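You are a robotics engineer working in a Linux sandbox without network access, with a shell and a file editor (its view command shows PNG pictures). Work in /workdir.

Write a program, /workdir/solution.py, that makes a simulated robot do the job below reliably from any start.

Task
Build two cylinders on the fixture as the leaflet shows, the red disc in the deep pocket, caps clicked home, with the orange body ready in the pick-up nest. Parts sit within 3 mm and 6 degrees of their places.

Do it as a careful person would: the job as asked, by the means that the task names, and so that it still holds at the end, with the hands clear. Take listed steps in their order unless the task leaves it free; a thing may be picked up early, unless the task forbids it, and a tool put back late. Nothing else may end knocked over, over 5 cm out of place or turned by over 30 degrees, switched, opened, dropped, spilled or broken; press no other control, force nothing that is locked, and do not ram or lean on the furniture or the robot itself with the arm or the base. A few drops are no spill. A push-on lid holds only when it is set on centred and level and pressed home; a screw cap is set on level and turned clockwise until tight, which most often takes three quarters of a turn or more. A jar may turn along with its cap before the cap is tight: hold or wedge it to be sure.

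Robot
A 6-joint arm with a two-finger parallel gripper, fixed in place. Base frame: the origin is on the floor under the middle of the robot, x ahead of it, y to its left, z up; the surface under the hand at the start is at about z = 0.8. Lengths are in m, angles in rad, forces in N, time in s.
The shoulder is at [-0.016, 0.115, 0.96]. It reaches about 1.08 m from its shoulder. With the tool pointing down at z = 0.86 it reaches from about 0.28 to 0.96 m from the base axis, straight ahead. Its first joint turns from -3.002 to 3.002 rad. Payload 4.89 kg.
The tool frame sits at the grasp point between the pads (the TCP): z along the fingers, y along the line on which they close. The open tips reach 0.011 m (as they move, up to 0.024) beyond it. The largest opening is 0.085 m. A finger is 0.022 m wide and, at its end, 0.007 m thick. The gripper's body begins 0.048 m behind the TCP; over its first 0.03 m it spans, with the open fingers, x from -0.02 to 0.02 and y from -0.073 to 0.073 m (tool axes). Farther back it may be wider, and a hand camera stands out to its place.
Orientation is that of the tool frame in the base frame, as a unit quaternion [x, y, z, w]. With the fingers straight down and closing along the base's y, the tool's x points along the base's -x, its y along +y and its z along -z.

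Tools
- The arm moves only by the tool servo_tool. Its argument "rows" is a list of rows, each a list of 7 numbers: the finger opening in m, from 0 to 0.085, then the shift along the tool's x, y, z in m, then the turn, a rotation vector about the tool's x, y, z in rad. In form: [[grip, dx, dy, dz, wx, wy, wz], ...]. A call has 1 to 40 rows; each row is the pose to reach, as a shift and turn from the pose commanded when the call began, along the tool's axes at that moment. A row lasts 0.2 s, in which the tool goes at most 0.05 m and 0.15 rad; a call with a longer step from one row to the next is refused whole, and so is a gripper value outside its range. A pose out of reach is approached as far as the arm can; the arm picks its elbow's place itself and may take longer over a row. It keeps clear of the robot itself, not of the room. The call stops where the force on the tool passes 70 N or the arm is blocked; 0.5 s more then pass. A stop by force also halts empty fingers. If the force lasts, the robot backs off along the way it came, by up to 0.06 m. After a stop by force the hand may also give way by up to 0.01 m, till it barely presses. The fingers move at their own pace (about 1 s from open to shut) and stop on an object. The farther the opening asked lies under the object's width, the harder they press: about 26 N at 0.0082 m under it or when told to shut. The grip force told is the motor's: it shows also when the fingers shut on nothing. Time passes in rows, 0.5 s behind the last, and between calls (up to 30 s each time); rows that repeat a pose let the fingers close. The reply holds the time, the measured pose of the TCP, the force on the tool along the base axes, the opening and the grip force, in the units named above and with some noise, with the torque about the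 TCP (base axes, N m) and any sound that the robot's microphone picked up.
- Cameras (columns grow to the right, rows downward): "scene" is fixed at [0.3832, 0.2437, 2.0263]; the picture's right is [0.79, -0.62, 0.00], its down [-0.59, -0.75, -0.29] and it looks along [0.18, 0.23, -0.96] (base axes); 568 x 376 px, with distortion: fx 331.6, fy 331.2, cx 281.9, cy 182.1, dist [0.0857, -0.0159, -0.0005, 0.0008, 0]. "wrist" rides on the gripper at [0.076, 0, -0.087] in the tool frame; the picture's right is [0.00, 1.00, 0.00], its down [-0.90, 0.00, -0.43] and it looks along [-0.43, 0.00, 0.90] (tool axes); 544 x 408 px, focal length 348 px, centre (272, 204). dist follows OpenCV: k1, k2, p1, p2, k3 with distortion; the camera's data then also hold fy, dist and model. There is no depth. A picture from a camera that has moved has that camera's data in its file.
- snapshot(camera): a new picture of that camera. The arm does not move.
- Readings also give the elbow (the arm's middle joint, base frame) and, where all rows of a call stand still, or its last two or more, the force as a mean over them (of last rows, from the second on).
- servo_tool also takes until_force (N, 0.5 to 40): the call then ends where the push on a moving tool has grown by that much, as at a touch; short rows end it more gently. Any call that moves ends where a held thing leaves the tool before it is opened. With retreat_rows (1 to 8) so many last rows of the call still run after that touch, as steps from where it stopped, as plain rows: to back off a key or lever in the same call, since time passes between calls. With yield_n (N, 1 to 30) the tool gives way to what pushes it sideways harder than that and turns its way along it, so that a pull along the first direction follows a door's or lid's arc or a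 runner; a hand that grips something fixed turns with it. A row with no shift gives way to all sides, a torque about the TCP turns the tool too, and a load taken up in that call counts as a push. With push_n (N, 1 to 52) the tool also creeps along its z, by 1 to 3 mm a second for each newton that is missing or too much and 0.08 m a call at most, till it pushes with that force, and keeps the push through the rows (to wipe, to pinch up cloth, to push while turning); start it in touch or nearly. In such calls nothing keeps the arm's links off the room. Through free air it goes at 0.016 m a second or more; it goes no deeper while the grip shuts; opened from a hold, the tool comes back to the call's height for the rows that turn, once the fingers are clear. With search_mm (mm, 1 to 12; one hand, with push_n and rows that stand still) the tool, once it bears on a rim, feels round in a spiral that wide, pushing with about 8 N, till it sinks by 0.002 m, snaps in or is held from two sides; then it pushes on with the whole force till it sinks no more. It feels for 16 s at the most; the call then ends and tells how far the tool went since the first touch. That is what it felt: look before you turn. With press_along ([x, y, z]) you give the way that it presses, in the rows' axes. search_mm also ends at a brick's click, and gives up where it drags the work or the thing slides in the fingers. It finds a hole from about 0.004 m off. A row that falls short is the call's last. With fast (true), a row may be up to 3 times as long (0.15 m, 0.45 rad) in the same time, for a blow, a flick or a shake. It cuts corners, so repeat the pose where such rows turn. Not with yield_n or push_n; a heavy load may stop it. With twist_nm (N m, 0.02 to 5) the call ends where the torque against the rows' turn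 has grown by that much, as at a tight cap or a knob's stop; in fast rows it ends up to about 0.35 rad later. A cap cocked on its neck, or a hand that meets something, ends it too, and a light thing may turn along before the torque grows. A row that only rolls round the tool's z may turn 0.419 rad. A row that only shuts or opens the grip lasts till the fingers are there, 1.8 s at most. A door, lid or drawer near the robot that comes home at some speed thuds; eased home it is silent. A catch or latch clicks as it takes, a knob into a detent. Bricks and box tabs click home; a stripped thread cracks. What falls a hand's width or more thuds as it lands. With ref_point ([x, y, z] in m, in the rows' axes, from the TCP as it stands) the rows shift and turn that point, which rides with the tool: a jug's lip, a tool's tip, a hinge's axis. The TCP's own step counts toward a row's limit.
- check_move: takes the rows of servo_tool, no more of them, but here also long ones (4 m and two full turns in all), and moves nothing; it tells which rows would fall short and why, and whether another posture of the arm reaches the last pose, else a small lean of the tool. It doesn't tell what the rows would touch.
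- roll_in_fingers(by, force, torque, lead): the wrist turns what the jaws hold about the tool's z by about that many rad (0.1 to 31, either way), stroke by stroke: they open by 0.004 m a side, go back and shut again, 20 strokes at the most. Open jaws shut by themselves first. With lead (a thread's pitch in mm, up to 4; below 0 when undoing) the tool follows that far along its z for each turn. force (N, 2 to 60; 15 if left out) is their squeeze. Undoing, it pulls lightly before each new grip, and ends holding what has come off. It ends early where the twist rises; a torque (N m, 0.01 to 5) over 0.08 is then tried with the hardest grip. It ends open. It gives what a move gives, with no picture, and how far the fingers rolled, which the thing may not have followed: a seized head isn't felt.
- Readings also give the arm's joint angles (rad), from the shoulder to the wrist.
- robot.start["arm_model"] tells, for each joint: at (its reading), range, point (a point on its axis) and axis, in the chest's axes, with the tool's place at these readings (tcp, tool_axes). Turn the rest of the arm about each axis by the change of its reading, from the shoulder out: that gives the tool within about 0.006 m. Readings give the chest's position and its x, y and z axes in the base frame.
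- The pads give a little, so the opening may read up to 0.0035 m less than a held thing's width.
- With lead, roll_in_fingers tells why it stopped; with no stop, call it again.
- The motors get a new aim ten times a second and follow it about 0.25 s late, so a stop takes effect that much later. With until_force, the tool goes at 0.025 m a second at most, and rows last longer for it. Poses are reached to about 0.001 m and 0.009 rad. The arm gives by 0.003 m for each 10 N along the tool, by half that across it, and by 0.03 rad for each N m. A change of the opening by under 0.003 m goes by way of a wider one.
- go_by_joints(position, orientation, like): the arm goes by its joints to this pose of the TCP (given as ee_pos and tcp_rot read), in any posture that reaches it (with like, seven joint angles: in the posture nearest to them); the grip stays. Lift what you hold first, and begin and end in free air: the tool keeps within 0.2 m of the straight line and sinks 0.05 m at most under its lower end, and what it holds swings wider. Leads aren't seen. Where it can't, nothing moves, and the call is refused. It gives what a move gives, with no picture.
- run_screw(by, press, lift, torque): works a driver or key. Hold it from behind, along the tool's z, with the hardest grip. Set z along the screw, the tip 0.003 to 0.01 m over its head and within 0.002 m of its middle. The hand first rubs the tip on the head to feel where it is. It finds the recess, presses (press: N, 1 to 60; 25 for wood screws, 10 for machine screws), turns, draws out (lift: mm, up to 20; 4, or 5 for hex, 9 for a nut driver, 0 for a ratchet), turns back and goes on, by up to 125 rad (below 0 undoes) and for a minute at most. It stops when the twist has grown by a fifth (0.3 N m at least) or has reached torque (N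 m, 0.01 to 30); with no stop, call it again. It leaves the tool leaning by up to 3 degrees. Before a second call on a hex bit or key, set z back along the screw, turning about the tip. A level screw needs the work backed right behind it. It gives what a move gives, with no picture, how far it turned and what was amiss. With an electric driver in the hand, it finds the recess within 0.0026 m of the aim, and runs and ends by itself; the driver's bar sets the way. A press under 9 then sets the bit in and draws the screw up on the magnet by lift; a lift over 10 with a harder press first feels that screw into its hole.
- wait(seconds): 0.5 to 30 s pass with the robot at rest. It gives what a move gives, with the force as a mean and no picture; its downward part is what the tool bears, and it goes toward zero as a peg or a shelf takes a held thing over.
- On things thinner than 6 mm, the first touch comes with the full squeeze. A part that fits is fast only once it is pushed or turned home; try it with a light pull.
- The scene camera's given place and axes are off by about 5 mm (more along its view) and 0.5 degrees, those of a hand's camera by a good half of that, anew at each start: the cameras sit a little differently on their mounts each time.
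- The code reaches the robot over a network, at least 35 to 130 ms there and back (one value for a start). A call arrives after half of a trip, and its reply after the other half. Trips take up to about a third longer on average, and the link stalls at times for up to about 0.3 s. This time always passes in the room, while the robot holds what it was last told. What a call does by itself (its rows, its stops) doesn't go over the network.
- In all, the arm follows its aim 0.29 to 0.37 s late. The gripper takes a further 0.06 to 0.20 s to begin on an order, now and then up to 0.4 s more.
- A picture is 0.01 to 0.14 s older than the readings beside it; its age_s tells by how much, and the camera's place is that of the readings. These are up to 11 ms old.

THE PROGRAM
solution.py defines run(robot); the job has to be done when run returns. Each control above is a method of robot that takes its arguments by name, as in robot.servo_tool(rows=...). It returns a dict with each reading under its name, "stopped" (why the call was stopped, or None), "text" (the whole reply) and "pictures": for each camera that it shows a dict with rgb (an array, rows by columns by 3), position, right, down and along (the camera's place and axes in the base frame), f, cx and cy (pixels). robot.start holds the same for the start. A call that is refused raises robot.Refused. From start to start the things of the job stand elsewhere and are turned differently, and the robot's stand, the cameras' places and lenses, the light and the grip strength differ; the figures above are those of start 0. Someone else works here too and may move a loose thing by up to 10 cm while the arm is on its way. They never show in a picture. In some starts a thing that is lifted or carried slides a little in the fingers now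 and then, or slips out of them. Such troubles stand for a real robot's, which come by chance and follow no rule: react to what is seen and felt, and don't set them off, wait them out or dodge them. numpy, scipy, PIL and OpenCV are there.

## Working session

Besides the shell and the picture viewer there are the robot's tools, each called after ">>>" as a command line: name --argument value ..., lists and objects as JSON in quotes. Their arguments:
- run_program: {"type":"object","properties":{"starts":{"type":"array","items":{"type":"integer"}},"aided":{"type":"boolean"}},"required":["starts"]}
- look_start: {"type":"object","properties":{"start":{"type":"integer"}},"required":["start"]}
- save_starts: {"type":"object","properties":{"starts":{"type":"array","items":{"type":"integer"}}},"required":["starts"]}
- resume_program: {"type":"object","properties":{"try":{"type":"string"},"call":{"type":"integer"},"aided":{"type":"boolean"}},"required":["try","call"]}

Start 0 reads:
time_s: 0.0
ee_pos: [0.4041, 0.3886, 1.158]
tcp_rot: [0.0, 1.0, 0.0, 0.0]
contact_force: [0.5, -1.0, 0.1]
ft_torque: [0.0, 0.0, -0.01]
width: 0.0853
grasp_force: 0.1
joint angles: [0.585, 0.023, 0.0, 1.51, 1.532, 1.571, 0.585]
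elbow: [0.064, 0.0119, 1.3847]
chest position: [0.0, -0.0001, 0.9601]
chest axes: [[1.0, 0.0, 0.0], [0.0, 1.0, 0.0], [0.0, 0.0, 1.0]]
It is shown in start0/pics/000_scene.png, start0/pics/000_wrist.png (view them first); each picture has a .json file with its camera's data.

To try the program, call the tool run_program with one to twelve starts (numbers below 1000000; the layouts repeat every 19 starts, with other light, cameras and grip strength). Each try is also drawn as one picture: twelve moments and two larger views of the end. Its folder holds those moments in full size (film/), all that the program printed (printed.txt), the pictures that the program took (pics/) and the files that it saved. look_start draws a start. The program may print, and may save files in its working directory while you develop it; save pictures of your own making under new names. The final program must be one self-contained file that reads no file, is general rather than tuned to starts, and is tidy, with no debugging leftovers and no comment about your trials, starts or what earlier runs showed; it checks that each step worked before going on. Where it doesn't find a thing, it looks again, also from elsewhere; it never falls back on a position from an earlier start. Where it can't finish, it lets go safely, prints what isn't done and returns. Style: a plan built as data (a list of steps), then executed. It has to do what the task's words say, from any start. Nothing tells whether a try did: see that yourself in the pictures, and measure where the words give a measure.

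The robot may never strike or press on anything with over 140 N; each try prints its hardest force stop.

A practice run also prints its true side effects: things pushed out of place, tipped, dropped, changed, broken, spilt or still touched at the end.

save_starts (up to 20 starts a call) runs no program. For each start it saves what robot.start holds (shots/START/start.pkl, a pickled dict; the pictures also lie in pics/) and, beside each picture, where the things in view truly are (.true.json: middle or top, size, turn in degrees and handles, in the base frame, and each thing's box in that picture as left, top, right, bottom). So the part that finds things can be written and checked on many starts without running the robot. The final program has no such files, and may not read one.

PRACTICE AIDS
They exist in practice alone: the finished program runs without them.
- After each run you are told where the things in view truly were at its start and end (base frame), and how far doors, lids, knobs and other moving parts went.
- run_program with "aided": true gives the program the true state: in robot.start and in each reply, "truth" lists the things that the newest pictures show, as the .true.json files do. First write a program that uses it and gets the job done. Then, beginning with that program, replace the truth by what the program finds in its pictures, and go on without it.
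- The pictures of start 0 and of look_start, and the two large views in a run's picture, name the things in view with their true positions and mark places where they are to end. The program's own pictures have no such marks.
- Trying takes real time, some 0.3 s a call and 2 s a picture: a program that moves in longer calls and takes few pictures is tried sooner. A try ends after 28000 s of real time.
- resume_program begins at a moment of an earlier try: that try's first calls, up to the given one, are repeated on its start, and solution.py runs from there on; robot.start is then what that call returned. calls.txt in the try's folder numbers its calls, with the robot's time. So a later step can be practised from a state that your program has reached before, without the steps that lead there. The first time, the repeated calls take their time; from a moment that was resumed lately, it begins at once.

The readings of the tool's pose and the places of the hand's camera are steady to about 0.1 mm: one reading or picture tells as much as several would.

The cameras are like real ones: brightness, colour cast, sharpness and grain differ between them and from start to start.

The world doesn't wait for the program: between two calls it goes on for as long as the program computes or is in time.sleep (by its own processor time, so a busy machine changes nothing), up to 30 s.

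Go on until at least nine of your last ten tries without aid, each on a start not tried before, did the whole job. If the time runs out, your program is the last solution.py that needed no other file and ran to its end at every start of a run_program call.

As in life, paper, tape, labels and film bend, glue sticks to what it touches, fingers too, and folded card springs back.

```bash
cd /workdir; ls -laR . | head -50; cat start0/pics/*.json; nproc; free -g; python3 -c "import numpy, scipy, cv2, PIL, sys; print(sys.version, numpy.__version__, scipy.__version__, cv2.__version__)"
```

```text
.:
total 16
drwxr-xr-x  4 agent agent 4096 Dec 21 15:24 .
drwxr-xr-x 22 root  root  4096 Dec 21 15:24 ..
drwxr-xr-x  2 agent agent 4096 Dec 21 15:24 pics
drwxr-xr-x  3 agent agent 4096 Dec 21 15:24 start0

./pics:
total 8
drwxr-xr-x 2 agent agent 4096 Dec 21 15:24 .
drwxr-xr-x 4 agent agent 4096 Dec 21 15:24 ..

./start0:
total 12
drwxr-xr-x 3 agent agent 4096 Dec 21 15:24 .
drwxr-xr-x 4 agent agent 4096 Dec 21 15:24 ..
drwxr-xr-x 2 agent agent 4096 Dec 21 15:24 pics

./start0/pics:
total 692
drwxr-xr-x 2 agent agent   4096 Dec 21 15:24 .
drwxr-xr-x 3 agent agent   4096 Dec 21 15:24 ..
-rw-r--r-- 1 agent agent    276 Jan  1  1970 000_scene.json
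-rw-r--r-- 1 agent agent 339964 Jan  1  1970 000_scene.png
-rw-r--r-- 1 agent agent    190 Jan  1  1970 000_wrist.json
-rw-r--r-- 1 agent agent 349694 Jan  1  1970 000_wrist.png
{"position": [0.3832, 0.2437, 2.0263], "right": [0.786, -0.6182, 0.0], "down": [-0.5908, -0.7512, -0.2945], "along": [0.1821, 0.2315, -0.9557], "f": 331.6, "cx": 281.9, "cy": 182.1, "fy": 331.2, "dist": [0.0857, -0.0159, -0.0005, 0.0008, 0], "model": "radial", "age_s": 0.102}{"position": [0.3276, 0.389, 1.2448], "right": [-0.0008, 1.0, -0.0004], "down": [0.9023, 0.0009, 0.431], "along": [0.431, 0.0, -0.9023], "f": 347.7, "cx": 272.0, "cy": 204.0, "age_s": 0.097}2
               total        used        free      shared  buff/cache   available
Mem:               3           0           3           0           0           3
Swap:              0           0           0
3.13.15 (main, Aug  5 2026, 12:25:43) [GCC 15.3.0] 2.3.5 1.16.1 4.12.0
```

View /workdir/start0/pics/000_scene.png

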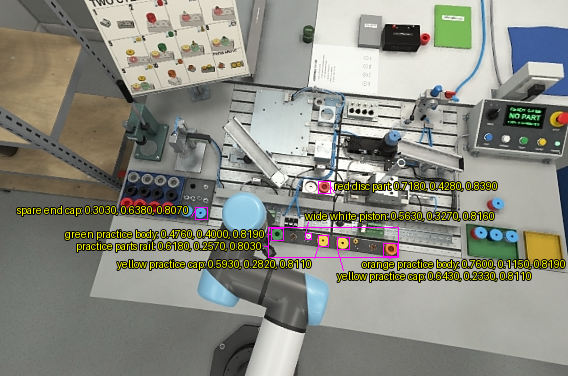

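View /workdir/start0/pics/000_wrist.png

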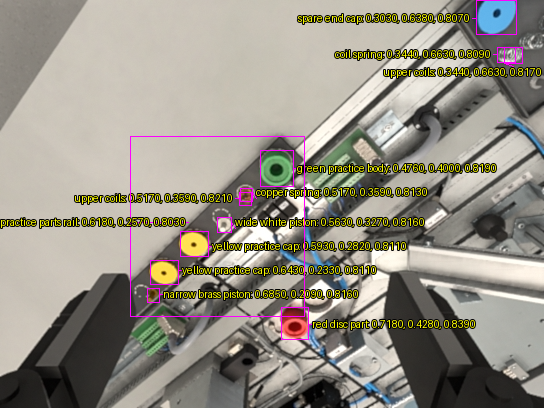

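>>> save_starts --starts '[0,1,2,3,4,5,6,7,8,9,10,11,12,13,14,15,16,17,18]'

```text
shots/0: start.pkl, pics/000_scene.true.json, pics/000_wrist.true.json
shots/1: start.pkl, pics/000_scene.true.json, pics/000_wrist.true.json
shots/2: start.pkl, pics/000_scene.true.json, pics/000_wrist.true.json
shots/3: start.pkl, pics/000_scene.true.json, pics/000_wrist.true.json
shots/4: start.pkl, pics/000_scene.true.json, pics/000_wrist.true.json
shots/5: start.pkl, pics/000_scene.true.json, pics/000_wrist.true.json
shots/6: start.pkl, pics/000_scene.true.json, pics/000_wrist.true.json
shots/7: start.pkl, pics/000_scene.true.json, pics/000_wrist.true.json
shots/8: start.pkl, pics/000_scene.true.json, pics/000_wrist.true.json
shots/9: start.pkl, pics/000_scene.true.json, pics/000_wrist.true.json
shots/10: start.pkl, pics/000_scene.true.json, pics/000_wrist.true.json
shots/11: start.pkl, pics/000_scene.true.json, pics/000_wrist.true.json
shots/12: start.pkl, pics/000_scene.true.json, pics/000_wrist.true.json
shots/13: start.pkl, pics/000_scene.true.json, pics/000_wrist.true.json
shots/14: start.pkl, pics/000_scene.true.json, pics/000_wrist.true.json
shots/15: start.pkl, pics/000_scene.true.json, pics/000_wrist.true.json
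shots/16: start.pkl, pics/000_scene.true.json, pics/000_wrist.true.json
shots/17: start.pkl, pics/000_scene.true.json, pics/000_wrist.true.json
shots/18: start.pkl, pics/000_scene.true.json, pics/000_wrist.true.json
```

```bash
cd /workdir; ls -R shots/0; cat shots/0/pics/000_scene.true.json; echo; cat shots/0/pics/000_wrist.true.json; python3 -c "
import pickle
d=pickle.load(open('shots/0/start.pkl','rb'))
for k,v in d.items():
    if k!='pictures': print(k, v)
    else:
        for c,p in v.items(): print(c, {a:(b if a!='rgb' else b.shape) for a,b in p.items()})
"
```

```text
shots/0:
pics
start.pkl

shots/0/pics:
000_scene.json
000_scene.png
000_scene.true.json
000_wrist.json
000_wrist.png
000_wrist.true.json
{"time_s": 0.0, "things": [{"name": "red disc part", "centre": [0.718, 0.428, 0.839], "size": [0.04, 0.04, 0.025], "yaw": -45.0, "tilt": 0, "foot_top_z": [0.827, 0.852], "box": [318, 181, 330, 193]}, {"name": "wide white piston", "centre": [0.563, 0.327, 0.816], "size": [0.02, 0.02, 0.019], "yaw": 26.0, "tilt": 0, "foot_top_z": [0.807, 0.826], "box": [305, 233, 311, 239]}, {"name": "copper spring", "centre": [0.517, 0.359, 0.813], "size": [0.016, 0.016, 0.012], "yaw": -45.0, "tilt": 0, "foot_top_z": [0.807, 0.818]}, {"name": "green practice body", "centre": [0.476, 0.4, 0.819], "size": [0.04, 0.04, 0.025], "yaw": -45.0, "tilt": 0, "foot_top_z": [0.807, 0.832], "box": [271, 228, 283, 240]}, {"name": "narrow brass piston", "centre": [0.685, 0.209, 0.816], "size": [0.016, 0.016, 0.019], "yaw": -121.0, "tilt": 0, "foot_top_z": [0.807, 0.826]}, {"name": "orange practice body", "centre": [0.76, 0.115, 0.819], "size": [0.04, 0.04, 0.025], "yaw": -45.0, "tilt": 0, "foot_top_z": [0.807, 0.832], "box": [383, 243, 397, 256]}, {"name": "yellow practice cap", "centre": [0.593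, 0.282, 0.811], "size": [0.04, 0.04, 0.009], "yaw": -45.0, "tilt": 0, "foot_top_z": [0.807, 0.816], "box": [318, 235, 328, 246]}, {"name": "yellow practice cap", "centre": [0.643, 0.233, 0.811], "size": [0.04, 0.04, 0.009], "yaw": -45.0, "tilt": 0, "foot_top_z": [0.807, 0.816], "box": [337, 237, 349, 249]}, {"name": "upper coils", "centre": [0.517, 0.359, 0.821], "moves": "slides", "axis": [0.0, 0.0, -1.0], "now": 0.0, "shut_open": [0.0, 0.008]}, {"name": "practice parts rail", "centre": [0.618, 0.257, 0.803], "size": [0.462, 0.046, 0.007], "yaw": -45.0, "tilt": 0, "foot_top_z": [0.8, 0.807], "box": [268, 227, 398, 257]}, {"name": "spare end cap", "centre": [0.303, 0.638, 0.807], "size": [0.04, 0.04, 0.009], "yaw": -45.0, "tilt": 0, "foot_top_z": [0.803, 0.812], "box": [195, 207, 207, 219]}, {"name": "upper coils", "centre": [0.344, 0.663, 0.817], "moves": "slides", "axis": [0.0, 0.0, -1.0], "now": 0.0, "shut_open": [0.0, 0.008]}, {"name": "coil spring", "centre": [0.344, 0.663, 0.809], "size": [0.016, 0.016, 0.012], "yaw": 121.0, "tilt": 0, "foot_top_z": [0.803, 0.814]}]}
{"time_s": 0.0, "things": [{"name": "red disc part", "centre": [0.718, 0.428, 0.839], "size": [0.04, 0.04, 0.025], "yaw": -45.0, "tilt": 0, "foot_top_z": [0.827, 0.852], "box": [281, 307, 308, 339]}, {"name": "wide white piston", "centre": [0.563, 0.327, 0.816], "size": [0.02, 0.02, 0.019], "yaw": 26.0, "tilt": 0, "foot_top_z": [0.807, 0.826], "box": [217, 217, 231, 232]}, {"name": "copper spring", "centre": [0.517, 0.359, 0.813], "size": [0.016, 0.016, 0.012], "yaw": -45.0, "tilt": 0, "foot_top_z": [0.807, 0.818], "box": [240, 188, 252, 201]}, {"name": "green practice body", "centre": [0.476, 0.4, 0.819], "size": [0.04, 0.04, 0.025], "yaw": -45.0, "tilt": 0, "foot_top_z": [0.807, 0.832], "box": [260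, 150, 293, 186]}, {"name": "narrow brass piston", "centre": [0.685, 0.209, 0.816], "size": [0.016, 0.016, 0.019], "yaw": -121.0, "tilt": 0, "foot_top_z": [0.807, 0.826], "box": [147, 288, 159, 302]}, {"name": "orange practice body", "centre": [0.76, 0.115, 0.819], "size": [0.04, 0.04, 0.025], "yaw": -45.0, "tilt": 0, "foot_top_z": [0.807, 0.832]}, {"name": "yellow practice cap", "centre": [0.593, 0.282, 0.811], "size": [0.04, 0.04, 0.009], "yaw": -45.0, "tilt": 0, "foot_top_z": [0.807, 0.816], "box": [180, 231, 208, 256]}, {"name": "yellow practice cap", "centre": [0.643, 0.233, 0.811], "size": [0.04, 0.04, 0.009], "yaw": -45.0, "tilt": 0, "foot_top_z": [0.807, 0.816], "box": [150, 260, 178, 284]}, {"name": "upper coils", "centre": [0.517, 0.359, 0.821], "moves": "slides", "axis": [0.0, 0.0, -1.0], "now": 0.0, "shut_open": [0.0, 0.008], "box": [239, 192, 251, 205]}, {"name": "practice parts rail", "centre": [0.618, 0.257, 0.803], "size": [0.462, 0.046, 0.007], "yaw": -45.0, "tilt": 0, "foot_top_z": [0.8, 0.807], "box": [130, 136, 304, 316]}, {"name": "spare end cap", "centre": [0.303, 0.638, 0.807], "size": [0.04, 0.04, 0.009], "yaw": -45.0, "tilt": 0, "foot_top_z": [0.803, 0.812], "box": [476, 0, 516, 34]}, {"name": "upper coils", "centre": [0.344, 0.663, 0.817], "moves": "slides", "axis": [0.0, 0.0, -1.0], "now": 0.0, "shut_open": [0.0, 0.008], "box": [504, 47, 522, 63]}, {"name": "coil spring", "centre": [0.344, 0.663, 0.809], "size": [0.016, 0.016, 0.012], "yaw": 121.0, "tilt": 0, "foot_top_z": [0.803, 0.814], "box": [497, 47, 515, 62]}]}stopped None
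text time_s: 0.0
ee_pos: [0.4041, 0.3886, 1.158]
tcp_rot: [0.0, 1.0, 0.0, 0.0]
contact_force: [0.5, -1.0, 0.1]
ft_torque: [0.0, 0.0, -0.01]
width: 0.0853
grasp_force: 0.1
joint angles: [0.585, 0.023, 0.0, 1.51, 1.532, 1.571, 0.585]
elbow: [0.064, 0.0119, 1.3847]
chest position: [0.0, -0.0001, 0.9601]
chest axes: [[1.0, 0.0, 0.0], [0.0, 1.0, 0.0], [0.0, 0.0, 1.0]]
time_s 0.0
ee_pos [0.4041, 0.3886, 1.158]
tcp_rot [0.0, 1.0, 0.0, 0.0]
contact_force [0.5, -1.0, 0.1]
ft_torque [0.0, 0.0, -0.01]
width 0.0853
grasp_force 0.1
joint angles [0.585, 0.023, 0.0, 1.51, 1.532, 1.571, 0.585]
elbow [0.064, 0.0119, 1.3847]
chest position [0.0, -0.0001, 0.9601]
chest axes [[1.0, 0.0, 0.0], [0.0, 1.0, 0.0], [0.0, 0.0, 1.0]]
scene {'position': array([0.3832, 0.2437, 2.0263]), 'right': array([ 0.786 , -0.6182,  0.    ]), 'down': array([-0.5908, -0.7512, -0.2945]), 'along': array([ 0.1821,  0.2315, -0.9557]), 'f': 331.6, 'cx': 281.9, 'cy': 182.1, 'fy': 331.2, 'dist': array([ 0.0857, -0.0159, -0.0005,  0.0008,  0.    ]), 'model': 'radial', 'age_s': 0.102, 'rgb': (376, 568, 3)}
wrist {'position': array([0.3276, 0.389 , 1.2448]), 'right': array([-8.e-04,  1.e+00, -4.e-04]), 'down': array([9.023e-01, 9.000e-04, 4.310e-01]), 'along': array([ 0.431 ,  0.    , -0.9023]), 'f': 347.7, 'cx': 272.0, 'cy': 204.0, 'age_s': 0.097, 'rgb': (408, 544, 3)}
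arm_model {'at': [0.58486, 0.02269, 0.0, 1.50971, 1.5324, 1.5708, 0.58486], 'range': [[-2.96706, 2.96706], [-1.65806, 1.95477], [0.0, 0.0], [0.03491, 2.86234], [-1.15192, 4.76475], [-2.96706, 2.96706], [-3.05433, 3.05433]], 'point': [[0.06, 0.0, 0.0], [-0.0162, 0.1151, 0.0], [-0.0162, 0.1151, 0.0], [0.0642, 0.0112, 0.4249], [0.3908, 0.2274, 0.4399], [0.3207, 0.3333, 0.4399], [0.4041, 0.3885, 0.3399]], 'axis': [[0.0, 0.0, 1.0], [-0.552, 0.8338, 0.0], [0.0, 0.0, 0.0], [-0.552, 0.8338, 0.0], [0.552, -0.8338, 0.0], [-0.8338, -0.552, 0.0], [0.0, 0.0, -1.0]], 'slides': [False, False, False, False, False, False, False], 'tcp': [0.4041, 0.3885, 0.1979], 'tool_axes': [[-1.0, 0.0, 0.0], [0.0, 1.0, 0.0], [0.0, 0.0, -1.0]]}
```

```bash
cd /workdir; mkdir -p tmp; python3 -c "
import pickle, numpy as np
from PIL import Image
ims=[]
for s in range(19):
    d=pickle.load(open(f'shots/{s}/start.pkl','rb'))
    print(s, d['ee_pos'], d['tcp_rot'], d['pictures']['scene']['rgb'].shape, d['pictures']['wrist']['rgb'].shape, d['pictures']['scene']['position'], d['pictures']['scene']['f'], d['pictures']['wrist']['f'], d['pictures']['wrist'].get('dist'))
d=pickle.load(open('shots/0/start.pkl','rb'))
Image.fromarray(d['pictures']['scene']['rgb']).resize((568*3,376*3),Image.LANCZOS).save('tmp/s0.png')
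Image.fromarray(d['pictures']['wrist']['rgb']).resize((544*3,408*3),Image.LANCZOS).save('tmp/w0.png')
"
```

```text
0 [0.4041, 0.3886, 1.158] [0.0, 1.0, 0.0, 0.0] (376, 568, 3) (408, 544, 3) [0.3832 0.2437 2.0263] 331.6 347.7 None
1 [0.5528, -0.0921, 1.1439] [0.0, 1.0, 0.0, 0.0] (376, 568, 3) (408, 544, 3) [0.517  0.1927 2.0495] 274.4 347.7 None
2 [0.3122, 0.4742, 1.0569] [0.0, 1.0, 0.0, 0.0] (376, 568, 3) (408, 544, 3) [ 1.2895 -0.2137  1.3157] 467.3 347.7 None
3 [0.4712, 0.3811, 1.1095] [0.0, 1.0, 0.0, 0.0] (376, 568, 3) (408, 544, 3) [ 0.984  -0.4731  1.2884] 454.5 347.7 None
4 [0.4068, 0.1914, 1.1097] [0.0, 1.0, 0.0, 0.001] (376, 568, 3) (408, 544, 3) [ 1.296  -0.3187  1.1812] 513.3 347.7 None
5 [0.6167, 0.065, 1.1225] [0.0, 1.0, 0.0, 0.0] (376, 568, 3) (408, 544, 3) [ 1.3175 -0.2374  1.3501] 451.2 347.7 None
6 [0.546, -0.0586, 1.0816] [0.0, 1.0, 0.0, 0.0] (376, 568, 3) (408, 544, 3) [ 1.1921 -0.424   1.3148] 456.3 347.7 None
7 [0.2685, 0.3521, 1.1288] [0.0, 1.0, 0.0, 0.0] (376, 568, 3) (408, 544, 3) [ 1.2396 -0.2486  1.2964] 463.5 347.7 None
8 [0.5225, -0.0999, 1.058] [0.0, 1.0, 0.0, 0.0] (376, 568, 3) (408, 544, 3) [0.4475 0.4248 2.0949] 287.1 347.7 None
9 [0.2707, 0.4821, 1.1454] [0.0, 1.0, 0.0, 0.0] (376, 568, 3) (408, 544, 3) [-0.0213  0.8407  1.7257] 513.3 347.7 None
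10 [0.138, 0.4202, 1.0956] [0.0, 1.0, 0.0, 0.0] (376, 568, 3) (408, 544, 3) [0.5009 0.6028 2.07  ] 354.9 347.7 None
11 [0.4142, 0.249, 1.057] [0.0, 1.0, 0.0, 0.0] (376, 568, 3) (408, 544, 3) [0.2525 0.6213 2.0197] 391.5 347.7 None
12 [0.4624, 0.4448, 1.0775] [0.0, 1.0, 0.0, 0.0] (376, 568, 3) (408, 544, 3) [ 0.9956 -0.4675  1.3432] 432.9 347.7 None
13 [0.5758, -0.0902, 1.0847] [0.0, 1.0, 0.0, 0.0] (376, 568, 3) (408, 544, 3) [-0.5027  0.5288  1.8356] 513.3 347.7 None
14 [0.5497, -0.22, 1.1272] [-0.001, 1.0, 0.0, 0.0] (376, 568, 3) (408, 544, 3) [ 1.1511 -0.4294  1.3187] 464.1 347.7 None
15 [0.3457, 0.2731, 1.1303] [0.0, 1.0, 0.0, 0.0] (376, 568, 3) (408, 544, 3) [ 1.0843 -0.4223  1.2223] 502.9 347.7 None
16 [0.2128, 0.5069, 1.0955] [0.0, 1.0, 0.0, 0.0] (376, 568, 3) (408, 544, 3) [ 1.0695 -0.3294  1.3087] 457.2 347.7 None
17 [0.2572, 0.4701, 1.0862] [0.0, 1.0, 0.0, 0.0] (376, 568, 3) (408, 544, 3) [ 0.943  -0.2634  1.5545] 366.1 347.7 None
18 [0.5304, 0.0598, 1.1597] [-0.001, 1.0, 0.0, 0.0] (376, 568, 3) (408, 544, 3) [ 0.9079 -0.47    1.1692] 513.3 347.7 None
```

View /workdir/tmp/s0.png

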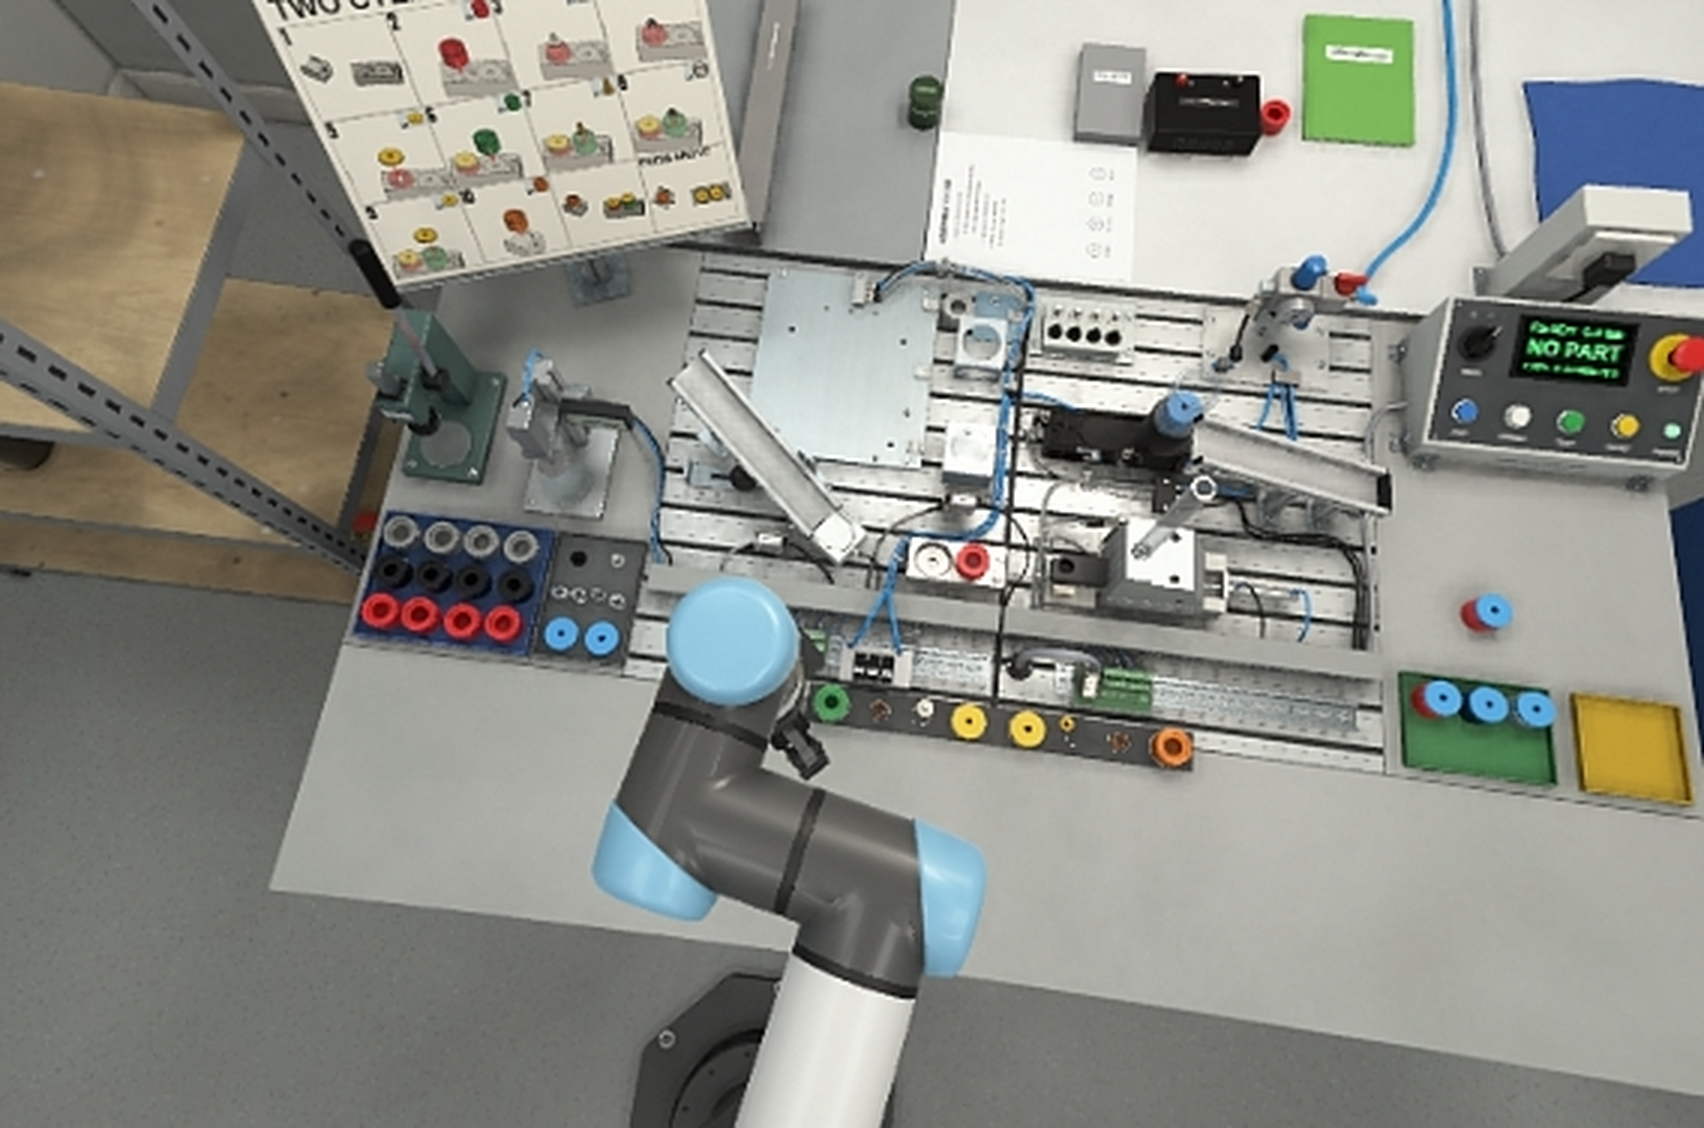

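View /workdir/tmp/w0.png

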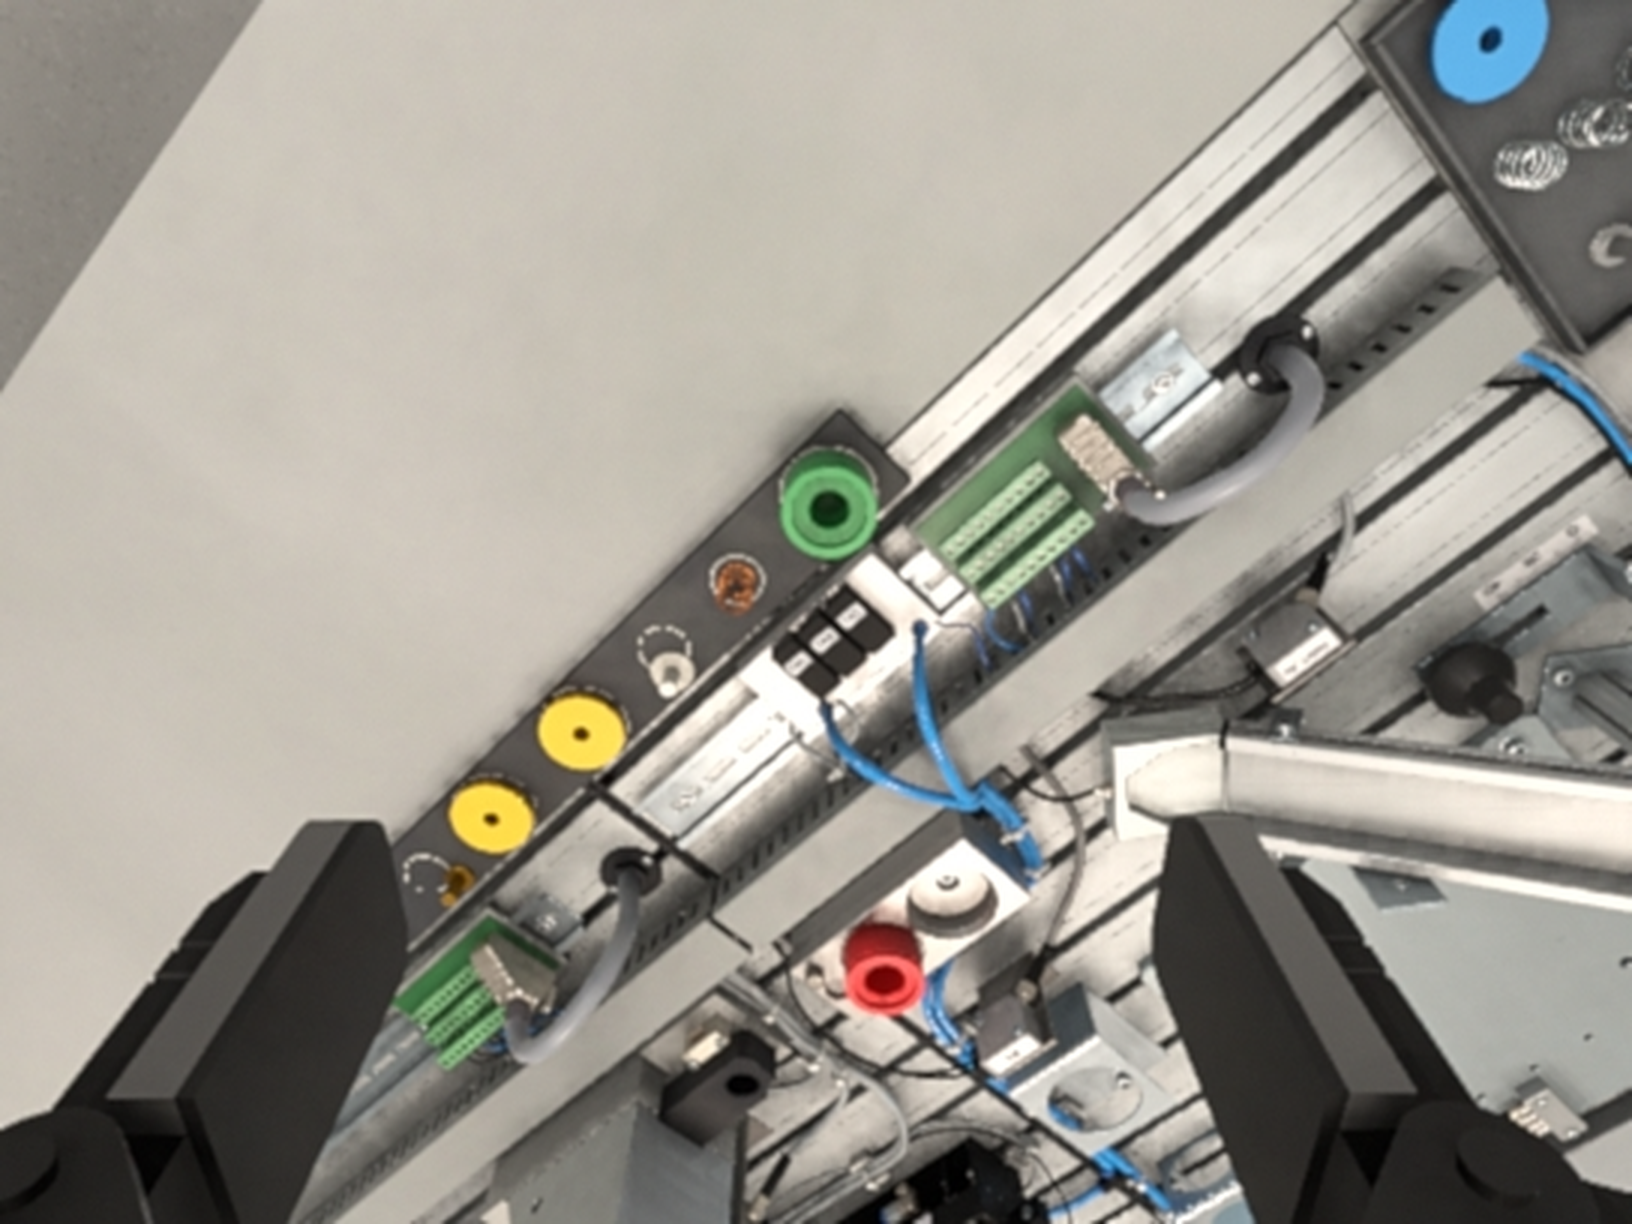

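```bash
cd /workdir; python3 -c "
import pickle, numpy as np, json
from PIL import Image, ImageDraw
for name,rng in (('a',range(1,10)),('b',range(10,19))):
    M=Image.new('RGB',(568*3,376*3))
    for i,s in enumerate(rng):
        d=pickle.load(open(f'shots/{s}/start.pkl','rb'))
        im=Image.fromarray(d['pictures']['scene']['rgb']); ImageDraw.Draw(im).text((5,5),str(s),fill=(255,0,255))
        M.paste(im,(568*(i%3),376*(i//3)))
    M.save(f'tmp/scenes_{name}.png')
    M=Image.new('RGB',(544*3,408*3))
    for i,s in enumerate(rng):
        d=pickle.load(open(f'shots/{s}/start.pkl','rb'))
        im=Image.fromarray(d['pictures']['wrist']['rgb']); ImageDraw.Draw(im).text((5,5),str(s),fill=(255,0,255))
        M.paste(im,(544*(i%3),408*(i//3)))
    M.save(f'tmp/wrists_{name}.png')
for s in range(19):
    T={}
    for c in ('scene','wrist'):
        for t in json.load(open(f'shots/{s}/pics/000_{c}.true.json'))['things']:
            T[(t['name'],tuple(t['centre']))]=t
    rail=[t for t in T.values() if t['name']=='practice parts rail']
    if not rail: print(s,'no rail', list(T)); continue
    rail=rail[0]; a=np.radians(rail['yaw']); c=np.array(rail['centre'])
    print(s,'rail',rail['centre'],rail['yaw'],rail['size'])
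    R=np.array([[np.cos(a),np.sin(a),0],[-np.sin(a),np.cos(a),0],[0,0,1]])
    for t in sorted(T.values(),key=lambda t:t['name']):
        if t['name'] in('upper coils','practice parts rail'): continue
        print('    ',t['name'],np.round(R@(np.array(t['centre'])-c)*1000), t.get('yaw',0)-rail['yaw'], t.get('size'))
" > tmp/layouts.txt; head -75 tmp/layouts.txt; grep rail tmp/layouts.txt
```

```text
0 rail [0.618, 0.257, 0.803] -45.0 [0.462, 0.046, 0.007]
     coil spring [-481.   93.    6.] 166.0 [0.016, 0.016, 0.012]
     copper spring [-144.    1.   10.] 0.0 [0.016, 0.016, 0.012]
     green practice body [-202.    1.   16.] 0.0 [0.04, 0.04, 0.025]
     narrow brass piston [81. 13. 13.] -76.0 [0.016, 0.016, 0.019]
     orange practice body [201.  -0.  16.] 0.0 [0.04, 0.04, 0.025]
     red disc part [-50. 192.  36.] 0.0 [0.04, 0.04, 0.025]
     spare end cap [-492.   47.    4.] 0.0 [0.04, 0.04, 0.009]
     wide white piston [-88.  11.  13.] 71.0 [0.02, 0.02, 0.019]
     yellow practice cap [-35.  -0.   8.] 0.0 [0.04, 0.04, 0.009]
     yellow practice cap [35.  1.  8.] 0.0 [0.04, 0.04, 0.009]
1 rail [0.653, 0.152, 0.803] -45.0 [0.462, 0.046, 0.007]
     copper spring [143.  -0.  10.] 0.0 [0.016, 0.016, 0.012]
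     green practice body [-201.   -0.   16.] 0.0 [0.04, 0.04, 0.025]
     narrow brass piston [ 81. -11.  13.] -46.0 [0.016, 0.016, 0.019]
     orange practice body [201.   0.  16.] 0.0 [0.04, 0.04, 0.025]
     red disc part [-49. 191.  36.] 0.0 [0.04, 0.04, 0.025]
     wide white piston [-92.  -0.  13.] 0.0 [0.02, 0.02, 0.019]
     yellow practice cap [-34.  -0.   8.] 0.0 [0.04, 0.04, 0.009]
     yellow practice cap [35.  0.  8.] 0.0 [0.04, 0.04, 0.009]
2 no rail [('red disc part', (0.789, 0.499, 0.839)), ('wide white piston', (0.623, 0.394, 0.816)), ('copper spring', (0.588, 0.429, 0.813)), ('green practice body', (0.547, 0.47, 0.819)), ('narrow brass piston', (0.754, 0.262, 0.816)), ('copper spring', (0.79, 0.227, 0.813)), ('orange practice body', (0.831, 0.186, 0.819)), ('yellow practice cap', (0.664, 0.353, 0.811)), ('yellow practice cap', (0.713, 0.303, 0.811)), ('spare end cap', (0.373, 0.709, 0.807)), ('upper coils', (0.588, 0.429, 0.821)), ('spare end cap', (0.338, 0.744, 0.807)), ('upper coils', (0.415, 0.734, 0.817)), ('coil spring', (0.415, 0.734, 0.809)), ('upper coils', (0.401, 0.754, 0.817)), ('coil spring', (0.401, 0.754, 0.809))]
3 rail [0.696, 0.252, 0.803] -45.0 [0.462, 0.046, 0.007]
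     coil spring [-489.   92.    6.] 166.0 [0.016, 0.016, 0.012]
     copper spring [-143.    0.   10.] 0.0 [0.016, 0.016, 0.012]
     copper spring [144.  -1.  10.] 0.0 [0.016, 0.016, 0.012]
     green practice body [-201.    0.   16.] 0.0 [0.04, 0.04, 0.025]
     narrow brass piston [93.  0. 13.] 0.0 [0.016, 0.016, 0.019]
     orange practice body [202.  -1.  16.] 0.0 [0.04, 0.04, 0.025]
     red disc part [-59. 190.  36.] 0.0 [0.04, 0.04, 0.025]
     spare end cap [-501.   45.    4.] 0.0 [0.04, 0.04, 0.009]
     spare end cap [-551.   45.    4.] 0.0 [0.04, 0.04, 0.009]
     tray of spare parts [-526.   95.    3.] 0.0 [0.112, 0.162, 0.012]
     wide white piston [-93.  -1.  13.] 0.0 [0.02, 0.02, 0.019]
     yellow practice cap [-35.  -1.   8.] 0.0 [0.04, 0.04, 0.009]
     yellow practice cap [35.  0.  8.] 0.0 [0.04, 0.04, 0.009]
4 rail [0.689, 0.257, 0.803] -45.0 [0.462, 0.046, 0.007]
     copper spring [-144.    1.   10.] 0.0 [0.016, 0.016, 0.012]
     copper spring [143.   0.  10.] 0.0 [0.016, 0.016, 0.012]
     green practice body [-202.    1.   16.] 0.0 [0.04, 0.04, 0.025]
     narrow brass piston [92.  0. 13.] 0.0 [0.016, 0.016, 0.019]
     orange practice body [201.  -0.  16.] 0.0 [0.04, 0.04, 0.025]
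     red disc part [-50. 192.  36.] 0.0 [0.04, 0.04, 0.025]
     wide white piston [-93.   0.  13.] 0.0 [0.02, 0.02, 0.019]
     yellow practice cap [-35.   0.   8.] 0.0 [0.04, 0.04, 0.009]
     yellow practice cap [34.  0.  8.] 0.0 [0.04, 0.04, 0.009]
5 rail [0.724, 0.293, 0.803] -45.0 [0.462, 0.046, 0.007]
     copper spring [128. -16.  10.] 80.0 [0.016, 0.016, 0.012]
     green practice body [-201.    0.   16.] 0.0 [0.04, 0.04, 0.025]
     narrow brass piston [93.  0. 13.] 0.0 [0.016, 0.016, 0.019]
     orange practice body [201.   0.  16.] 0.0 [0.04, 0.04, 0.025]
     red disc part [-50. 192.  36.] 0.0 [0.04, 0.04, 0.025]
     wide white piston [-93.   0.  13.] 0.0 [0.02, 0.02, 0.019]
     yellow practice cap [-35.  -1.   8.] 0.0 [0.04, 0.04, 0.009]
     yellow practice cap [35.  0.  8.] 0.0 [0.04, 0.04, 0.009]
6 rail [0.724, 0.222, 0.803] -45.0 [0.462, 0.046, 0.007]
     copper spring [131.  -2.  10.] -12.0 [0.016, 0.016, 0.012]
     green practice body [-201.   -0.   16.] 0.0 [0.04, 0.04, 0.025]
     narrow brass piston [93.  1. 13.] 0.0 [0.016, 0.016, 0.019]
     orange practice body [201.  -0.  16.] 0.0 [0.04, 0.04, 0.025]
     red disc part [-50. 192.  36.] 0.0 [0.04, 0.04, 0.025]
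     wide white piston [-93.   0.  13.] 0.0 [0.02, 0.02, 0.019]
     yellow practice cap [-35.  -0.   8.] 0.0 [0.04, 0.04, 0.009]
     yellow practice cap [35.  1.  8.] 0.0 [0.04, 0.04, 0.009]
7 no rail [('red disc part', (0.789, 0.499, 0.839)), ('wide white piston', (0.623, 0.394, 0.816)), ('copper spring', (0.588, 0.429, 0.813)), ('green practice body', (0.547, 0.47, 0.819)), ('narrow brass piston', (0.766, 0.254, 0.816)), ('copper spring', (0.79, 0.227, 0.813)), ('orange practice body', (0.831, 0.186, 0.819)), ('yellow practice cap', (0.664, 0.353, 0.811)), ('yellow practice cap', (0.713, 0.303, 0.811))]
8 no rail [('red disc part', (0.647, 0.499, 0.839)), ('green practice body', (0.405, 0.47, 0.819)), ('orange practice body', (0.689, 0.186, 0.819)), ('yellow practice cap', (0.522, 0.353, 0.811)), ('yellow practice cap', (0.572, 0.304, 0.811))]
9 no rail [('red disc part', (0.824, 0.393, 0.839)), ('wide white piston', (0.658, 0.288, 0.816)), ('copper spring', (0.612, 0.323, 0.813)), ('green practice body', (0.582, 0.364, 0.819)), ('narrow brass piston', (0.79, 0.156, 0.816)), ('orange practice body', (0.866, 0.08, 0.819)), ('yellow practice cap', (0.699, 0.247, 0.811)), ('yellow practice cap', (0.749, 0.197, 0.811)), ('spare end cap', (0.409, 0.602, 0.807)), ('spare end cap', (0.373, 0.638, 0.807)), ('wide-bore cylinder body', (0.326, 0.687, 0.815)), ('upper coils', (0.45, 0.627, 0.817)), ('upper coils', (0.417, 0.664, 0.817)), ('upper coils', (0.436, 0.648, 0.817)), ('upper coils', (0.4, 0.682, 0.817)), ('wide-bore cylinder body', (0.29, 0.72, 0.815))]
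10 no rail [('red disc part', (0.753, 0.534, 0.839)), ('wide white piston', (0.588, 0.429, 0.816)), ('copper spring', (0.552, 0.465, 0.813)), ('green practice body', (0.511, 0.506, 0.819)), ('orange practice body', (0.795, 0.221, 0.819)), ('yellow practice cap', (0.629, 0.388, 0.811)), ('yellow practice cap', (0.678, 0.339, 0.811))]
11 rail [0.618, 0.257, 0.803] -45.0 [0.462, 0.046, 0.007]
     copper spring [-127.   -4.   10.] 153.0 [0.016, 0.016, 0.012]
     copper spring [143.  -0.  10.] 0.0 [0.016, 0.016, 0.012]
     green practice body [-202.    1.   16.] 0.0 [0.04, 0.04, 0.025]
     narrow brass piston [93.  1. 13.] 0.0 [0.016, 0.016, 0.019]
     orange practice body [201.  -0.  16.] 0.0 [0.04, 0.04, 0.025]
     red disc part [-50. 192.  36.] 0.0 [0.04, 0.04, 0.025]
     wide white piston [-93.   0.  13.] 0.0 [0.02, 0.02, 0.019]
0 rail [0.618, 0.257, 0.803] -45.0 [0.462, 0.046, 0.007]
1 rail [0.653, 0.152, 0.803] -45.0 [0.462, 0.046, 0.007]
2 no rail [('red disc part', (0.789, 0.499, 0.839)), ('wide white piston', (0.623, 0.394, 0.816)), ('copper spring', (0.588, 0.429, 0.813)), ('green practice body', (0.547, 0.47, 0.819)), ('narrow brass piston', (0.754, 0.262, 0.816)), ('copper spring', (0.79, 0.227, 0.813)), ('orange practice body', (0.831, 0.186, 0.819)), ('yellow practice cap', (0.664, 0.353, 0.811)), ('yellow practice cap', (0.713, 0.303, 0.811)), ('spare end cap', (0.373, 0.709, 0.807)), ('upper coils', (0.588, 0.429, 0.821)), ('spare end cap', (0.338, 0.744, 0.807)), ('upper coils', (0.415, 0.734, 0.817)), ('coil spring', (0.415, 0.734, 0.809)), ('upper coils', (0.401, 0.754, 0.817)), ('coil spring', (0.401, 0.754, 0.809))]
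3 rail [0.696, 0.252, 0.803] -45.0 [0.462, 0.046, 0.007]
4 rail [0.689, 0.257, 0.803] -45.0 [0.462, 0.046, 0.007]
5 rail [0.724, 0.293, 0.803] -45.0 [0.462, 0.046, 0.007]
6 rail [0.724, 0.222, 0.803] -45.0 [0.462, 0.046, 0.007]
7 no rail [('red disc part', (0.789, 0.499, 0.839)), ('wide white piston', (0.623, 0.394, 0.816)), ('copper spring', (0.588, 0.429, 0.813)), ('green practice body', (0.547, 0.47, 0.819)), ('narrow brass piston', (0.766, 0.254, 0.816)), ('copper spring', (0.79, 0.227, 0.813)), ('orange practice body', (0.831, 0.186, 0.819)), ('yellow practice cap', (0.664, 0.353, 0.811)), ('yellow practice cap', (0.713, 0.303, 0.811))]
8 no rail [('red disc part', (0.647, 0.499, 0.839)), ('green practice body', (0.405, 0.47, 0.819)), ('orange practice body', (0.689, 0.186, 0.819)), ('yellow practice cap', (0.522, 0.353, 0.811)), ('yellow practice cap', (0.572, 0.304, 0.811))]
9 no rail [('red disc part', (0.824, 0.393, 0.839)), ('wide white piston', (0.658, 0.288, 0.816)), ('copper spring', (0.612, 0.323, 0.813)), ('green practice body', (0.582, 0.364, 0.819)), ('narrow brass piston', (0.79, 0.156, 0.816)), ('orange practice body', (0.866, 0.08, 0.819)), ('yellow practice cap', (0.699, 0.247, 0.811)), ('yellow practice cap', (0.749, 0.197, 0.811)), ('spare end cap', (0.409, 0.602, 0.807)), ('spare end cap', (0.373, 0.638, 0.807)), ('wide-bore cylinder body', (0.326, 0.687, 0.815)), ('upper coils', (0.45, 0.627, 0.817)), ('upper coils', (0.417, 0.664, 0.817)), ('upper coils', (0.436, 0.648, 0.817)), ('upper coils', (0.4, 0.682, 0.817)), ('wide-bore cylinder body', (0.29, 0.72, 0.815))]
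10 no rail [('red disc part', (0.753, 0.534, 0.839)), ('wide white piston', (0.588, 0.429, 0.816)), ('copper spring', (0.552, 0.465, 0.813)), ('green practice body', (0.511, 0.506, 0.819)), ('orange practice body', (0.795, 0.221, 0.819)), ('yellow practice cap', (0.629, 0.388, 0.811)), ('yellow practice cap', (0.678, 0.339, 0.811))]
11 rail [0.618, 0.257, 0.803] -45.0 [0.462, 0.046, 0.007]
12 no rail [('red disc part', (0.754, 0.392, 0.839)), ('wide white piston', (0.574, 0.29, 0.816)), ('copper spring', (0.552, 0.323, 0.813)), ('green practice body', (0.511, 0.364, 0.819)), ('narrow brass piston', (0.739, 0.158, 0.816)), ('copper spring', (0.754, 0.121, 0.813)), ('orange practice body', (0.795, 0.08, 0.819)), ('yellow practice cap', (0.629, 0.247, 0.811)), ('yellow practice cap', (0.678, 0.197, 0.811)), ('upper coils', (0.552, 0.323, 0.821)), ('upper coils', (0.379, 0.627, 0.817)), ('coil spring', (0.379, 0.627, 0.809)), ('spare end cap', (0.338, 0.602, 0.807)), ('upper coils', (0.366, 0.648, 0.817)), ('coil spring', (0.366, 0.648, 0.809)), ('narrow aluminium piston', (0.409, 0.675, 0.812))]
13 rail [0.724, 0.222, 0.803] -45.0 [0.462, 0.046, 0.007]
14 no rail [('red disc part', (0.718, 0.428, 0.839)), ('wide white piston', (0.552, 0.323, 0.816)), ('green practice body', (0.476, 0.4, 0.819)), ('narrow brass piston', (0.694, 0.188, 0.816)), ('copper spring', (0.719, 0.157, 0.813)), ('orange practice body', (0.76, 0.116, 0.819)), ('yellow practice cap', (0.593, 0.282, 0.811)), ('yellow practice cap', (0.637, 0.24, 0.811))]
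15 rail [0.583, 0.222, 0.803] -45.0 [0.462, 0.046, 0.007]
16 no rail [('red disc part', (0.683, 0.463, 0.839)), ('wide white piston', (0.513, 0.363, 0.816)), ('copper spring', (0.478, 0.398, 0.813)), ('green practice body', (0.437, 0.439, 0.819)), ('narrow brass piston', (0.644, 0.231, 0.816)), ('copper spring', (0.679, 0.195, 0.813)), ('orange practice body', (0.72, 0.154, 0.819)), ('yellow practice cap', (0.554, 0.322, 0.811)), ('yellow practice cap', (0.603, 0.272, 0.811)), ('spare end cap', (0.267, 0.673, 0.807)), ('upper coils', (0.309, 0.698, 0.817)), ('spare end cap', (0.232, 0.709, 0.807)), ('coil spring', (0.309, 0.698, 0.809)), ('upper coils', (0.295, 0.719, 0.817)), ('upper coils', (0.276, 0.735, 0.817)), ('coil spring', (0.295, 0.719, 0.809))]
17 no rail [('red disc part', (0.718, 0.499, 0.839)), ('wide white piston', (0.552, 0.394, 0.816)), ('copper spring', (0.517, 0.429, 0.813)), ('green practice body', (0.476, 0.47, 0.819)), ('narrow brass piston', (0.696, 0.252, 0.816)), ('orange practice body', (0.76, 0.186, 0.819)), ('yellow practice cap', (0.593, 0.353, 0.811)), ('yellow practice cap', (0.643, 0.303, 0.811)), ('spare end cap', (0.303, 0.709, 0.807)), ('upper coils', (0.517, 0.429, 0.821)), ('upper coils', (0.344, 0.734, 0.817)), ('spare end cap', (0.267, 0.744, 0.807)), ('coil spring', (0.344, 0.734, 0.809)), ('upper coils', (0.33, 0.754, 0.817)), ('coil spring', (0.33, 0.754, 0.809)), ('upper coils', (0.311, 0.77, 0.817))]
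18 rail [0.547, 0.258, 0.803] -45.0 [0.462, 0.046, 0.007]
```

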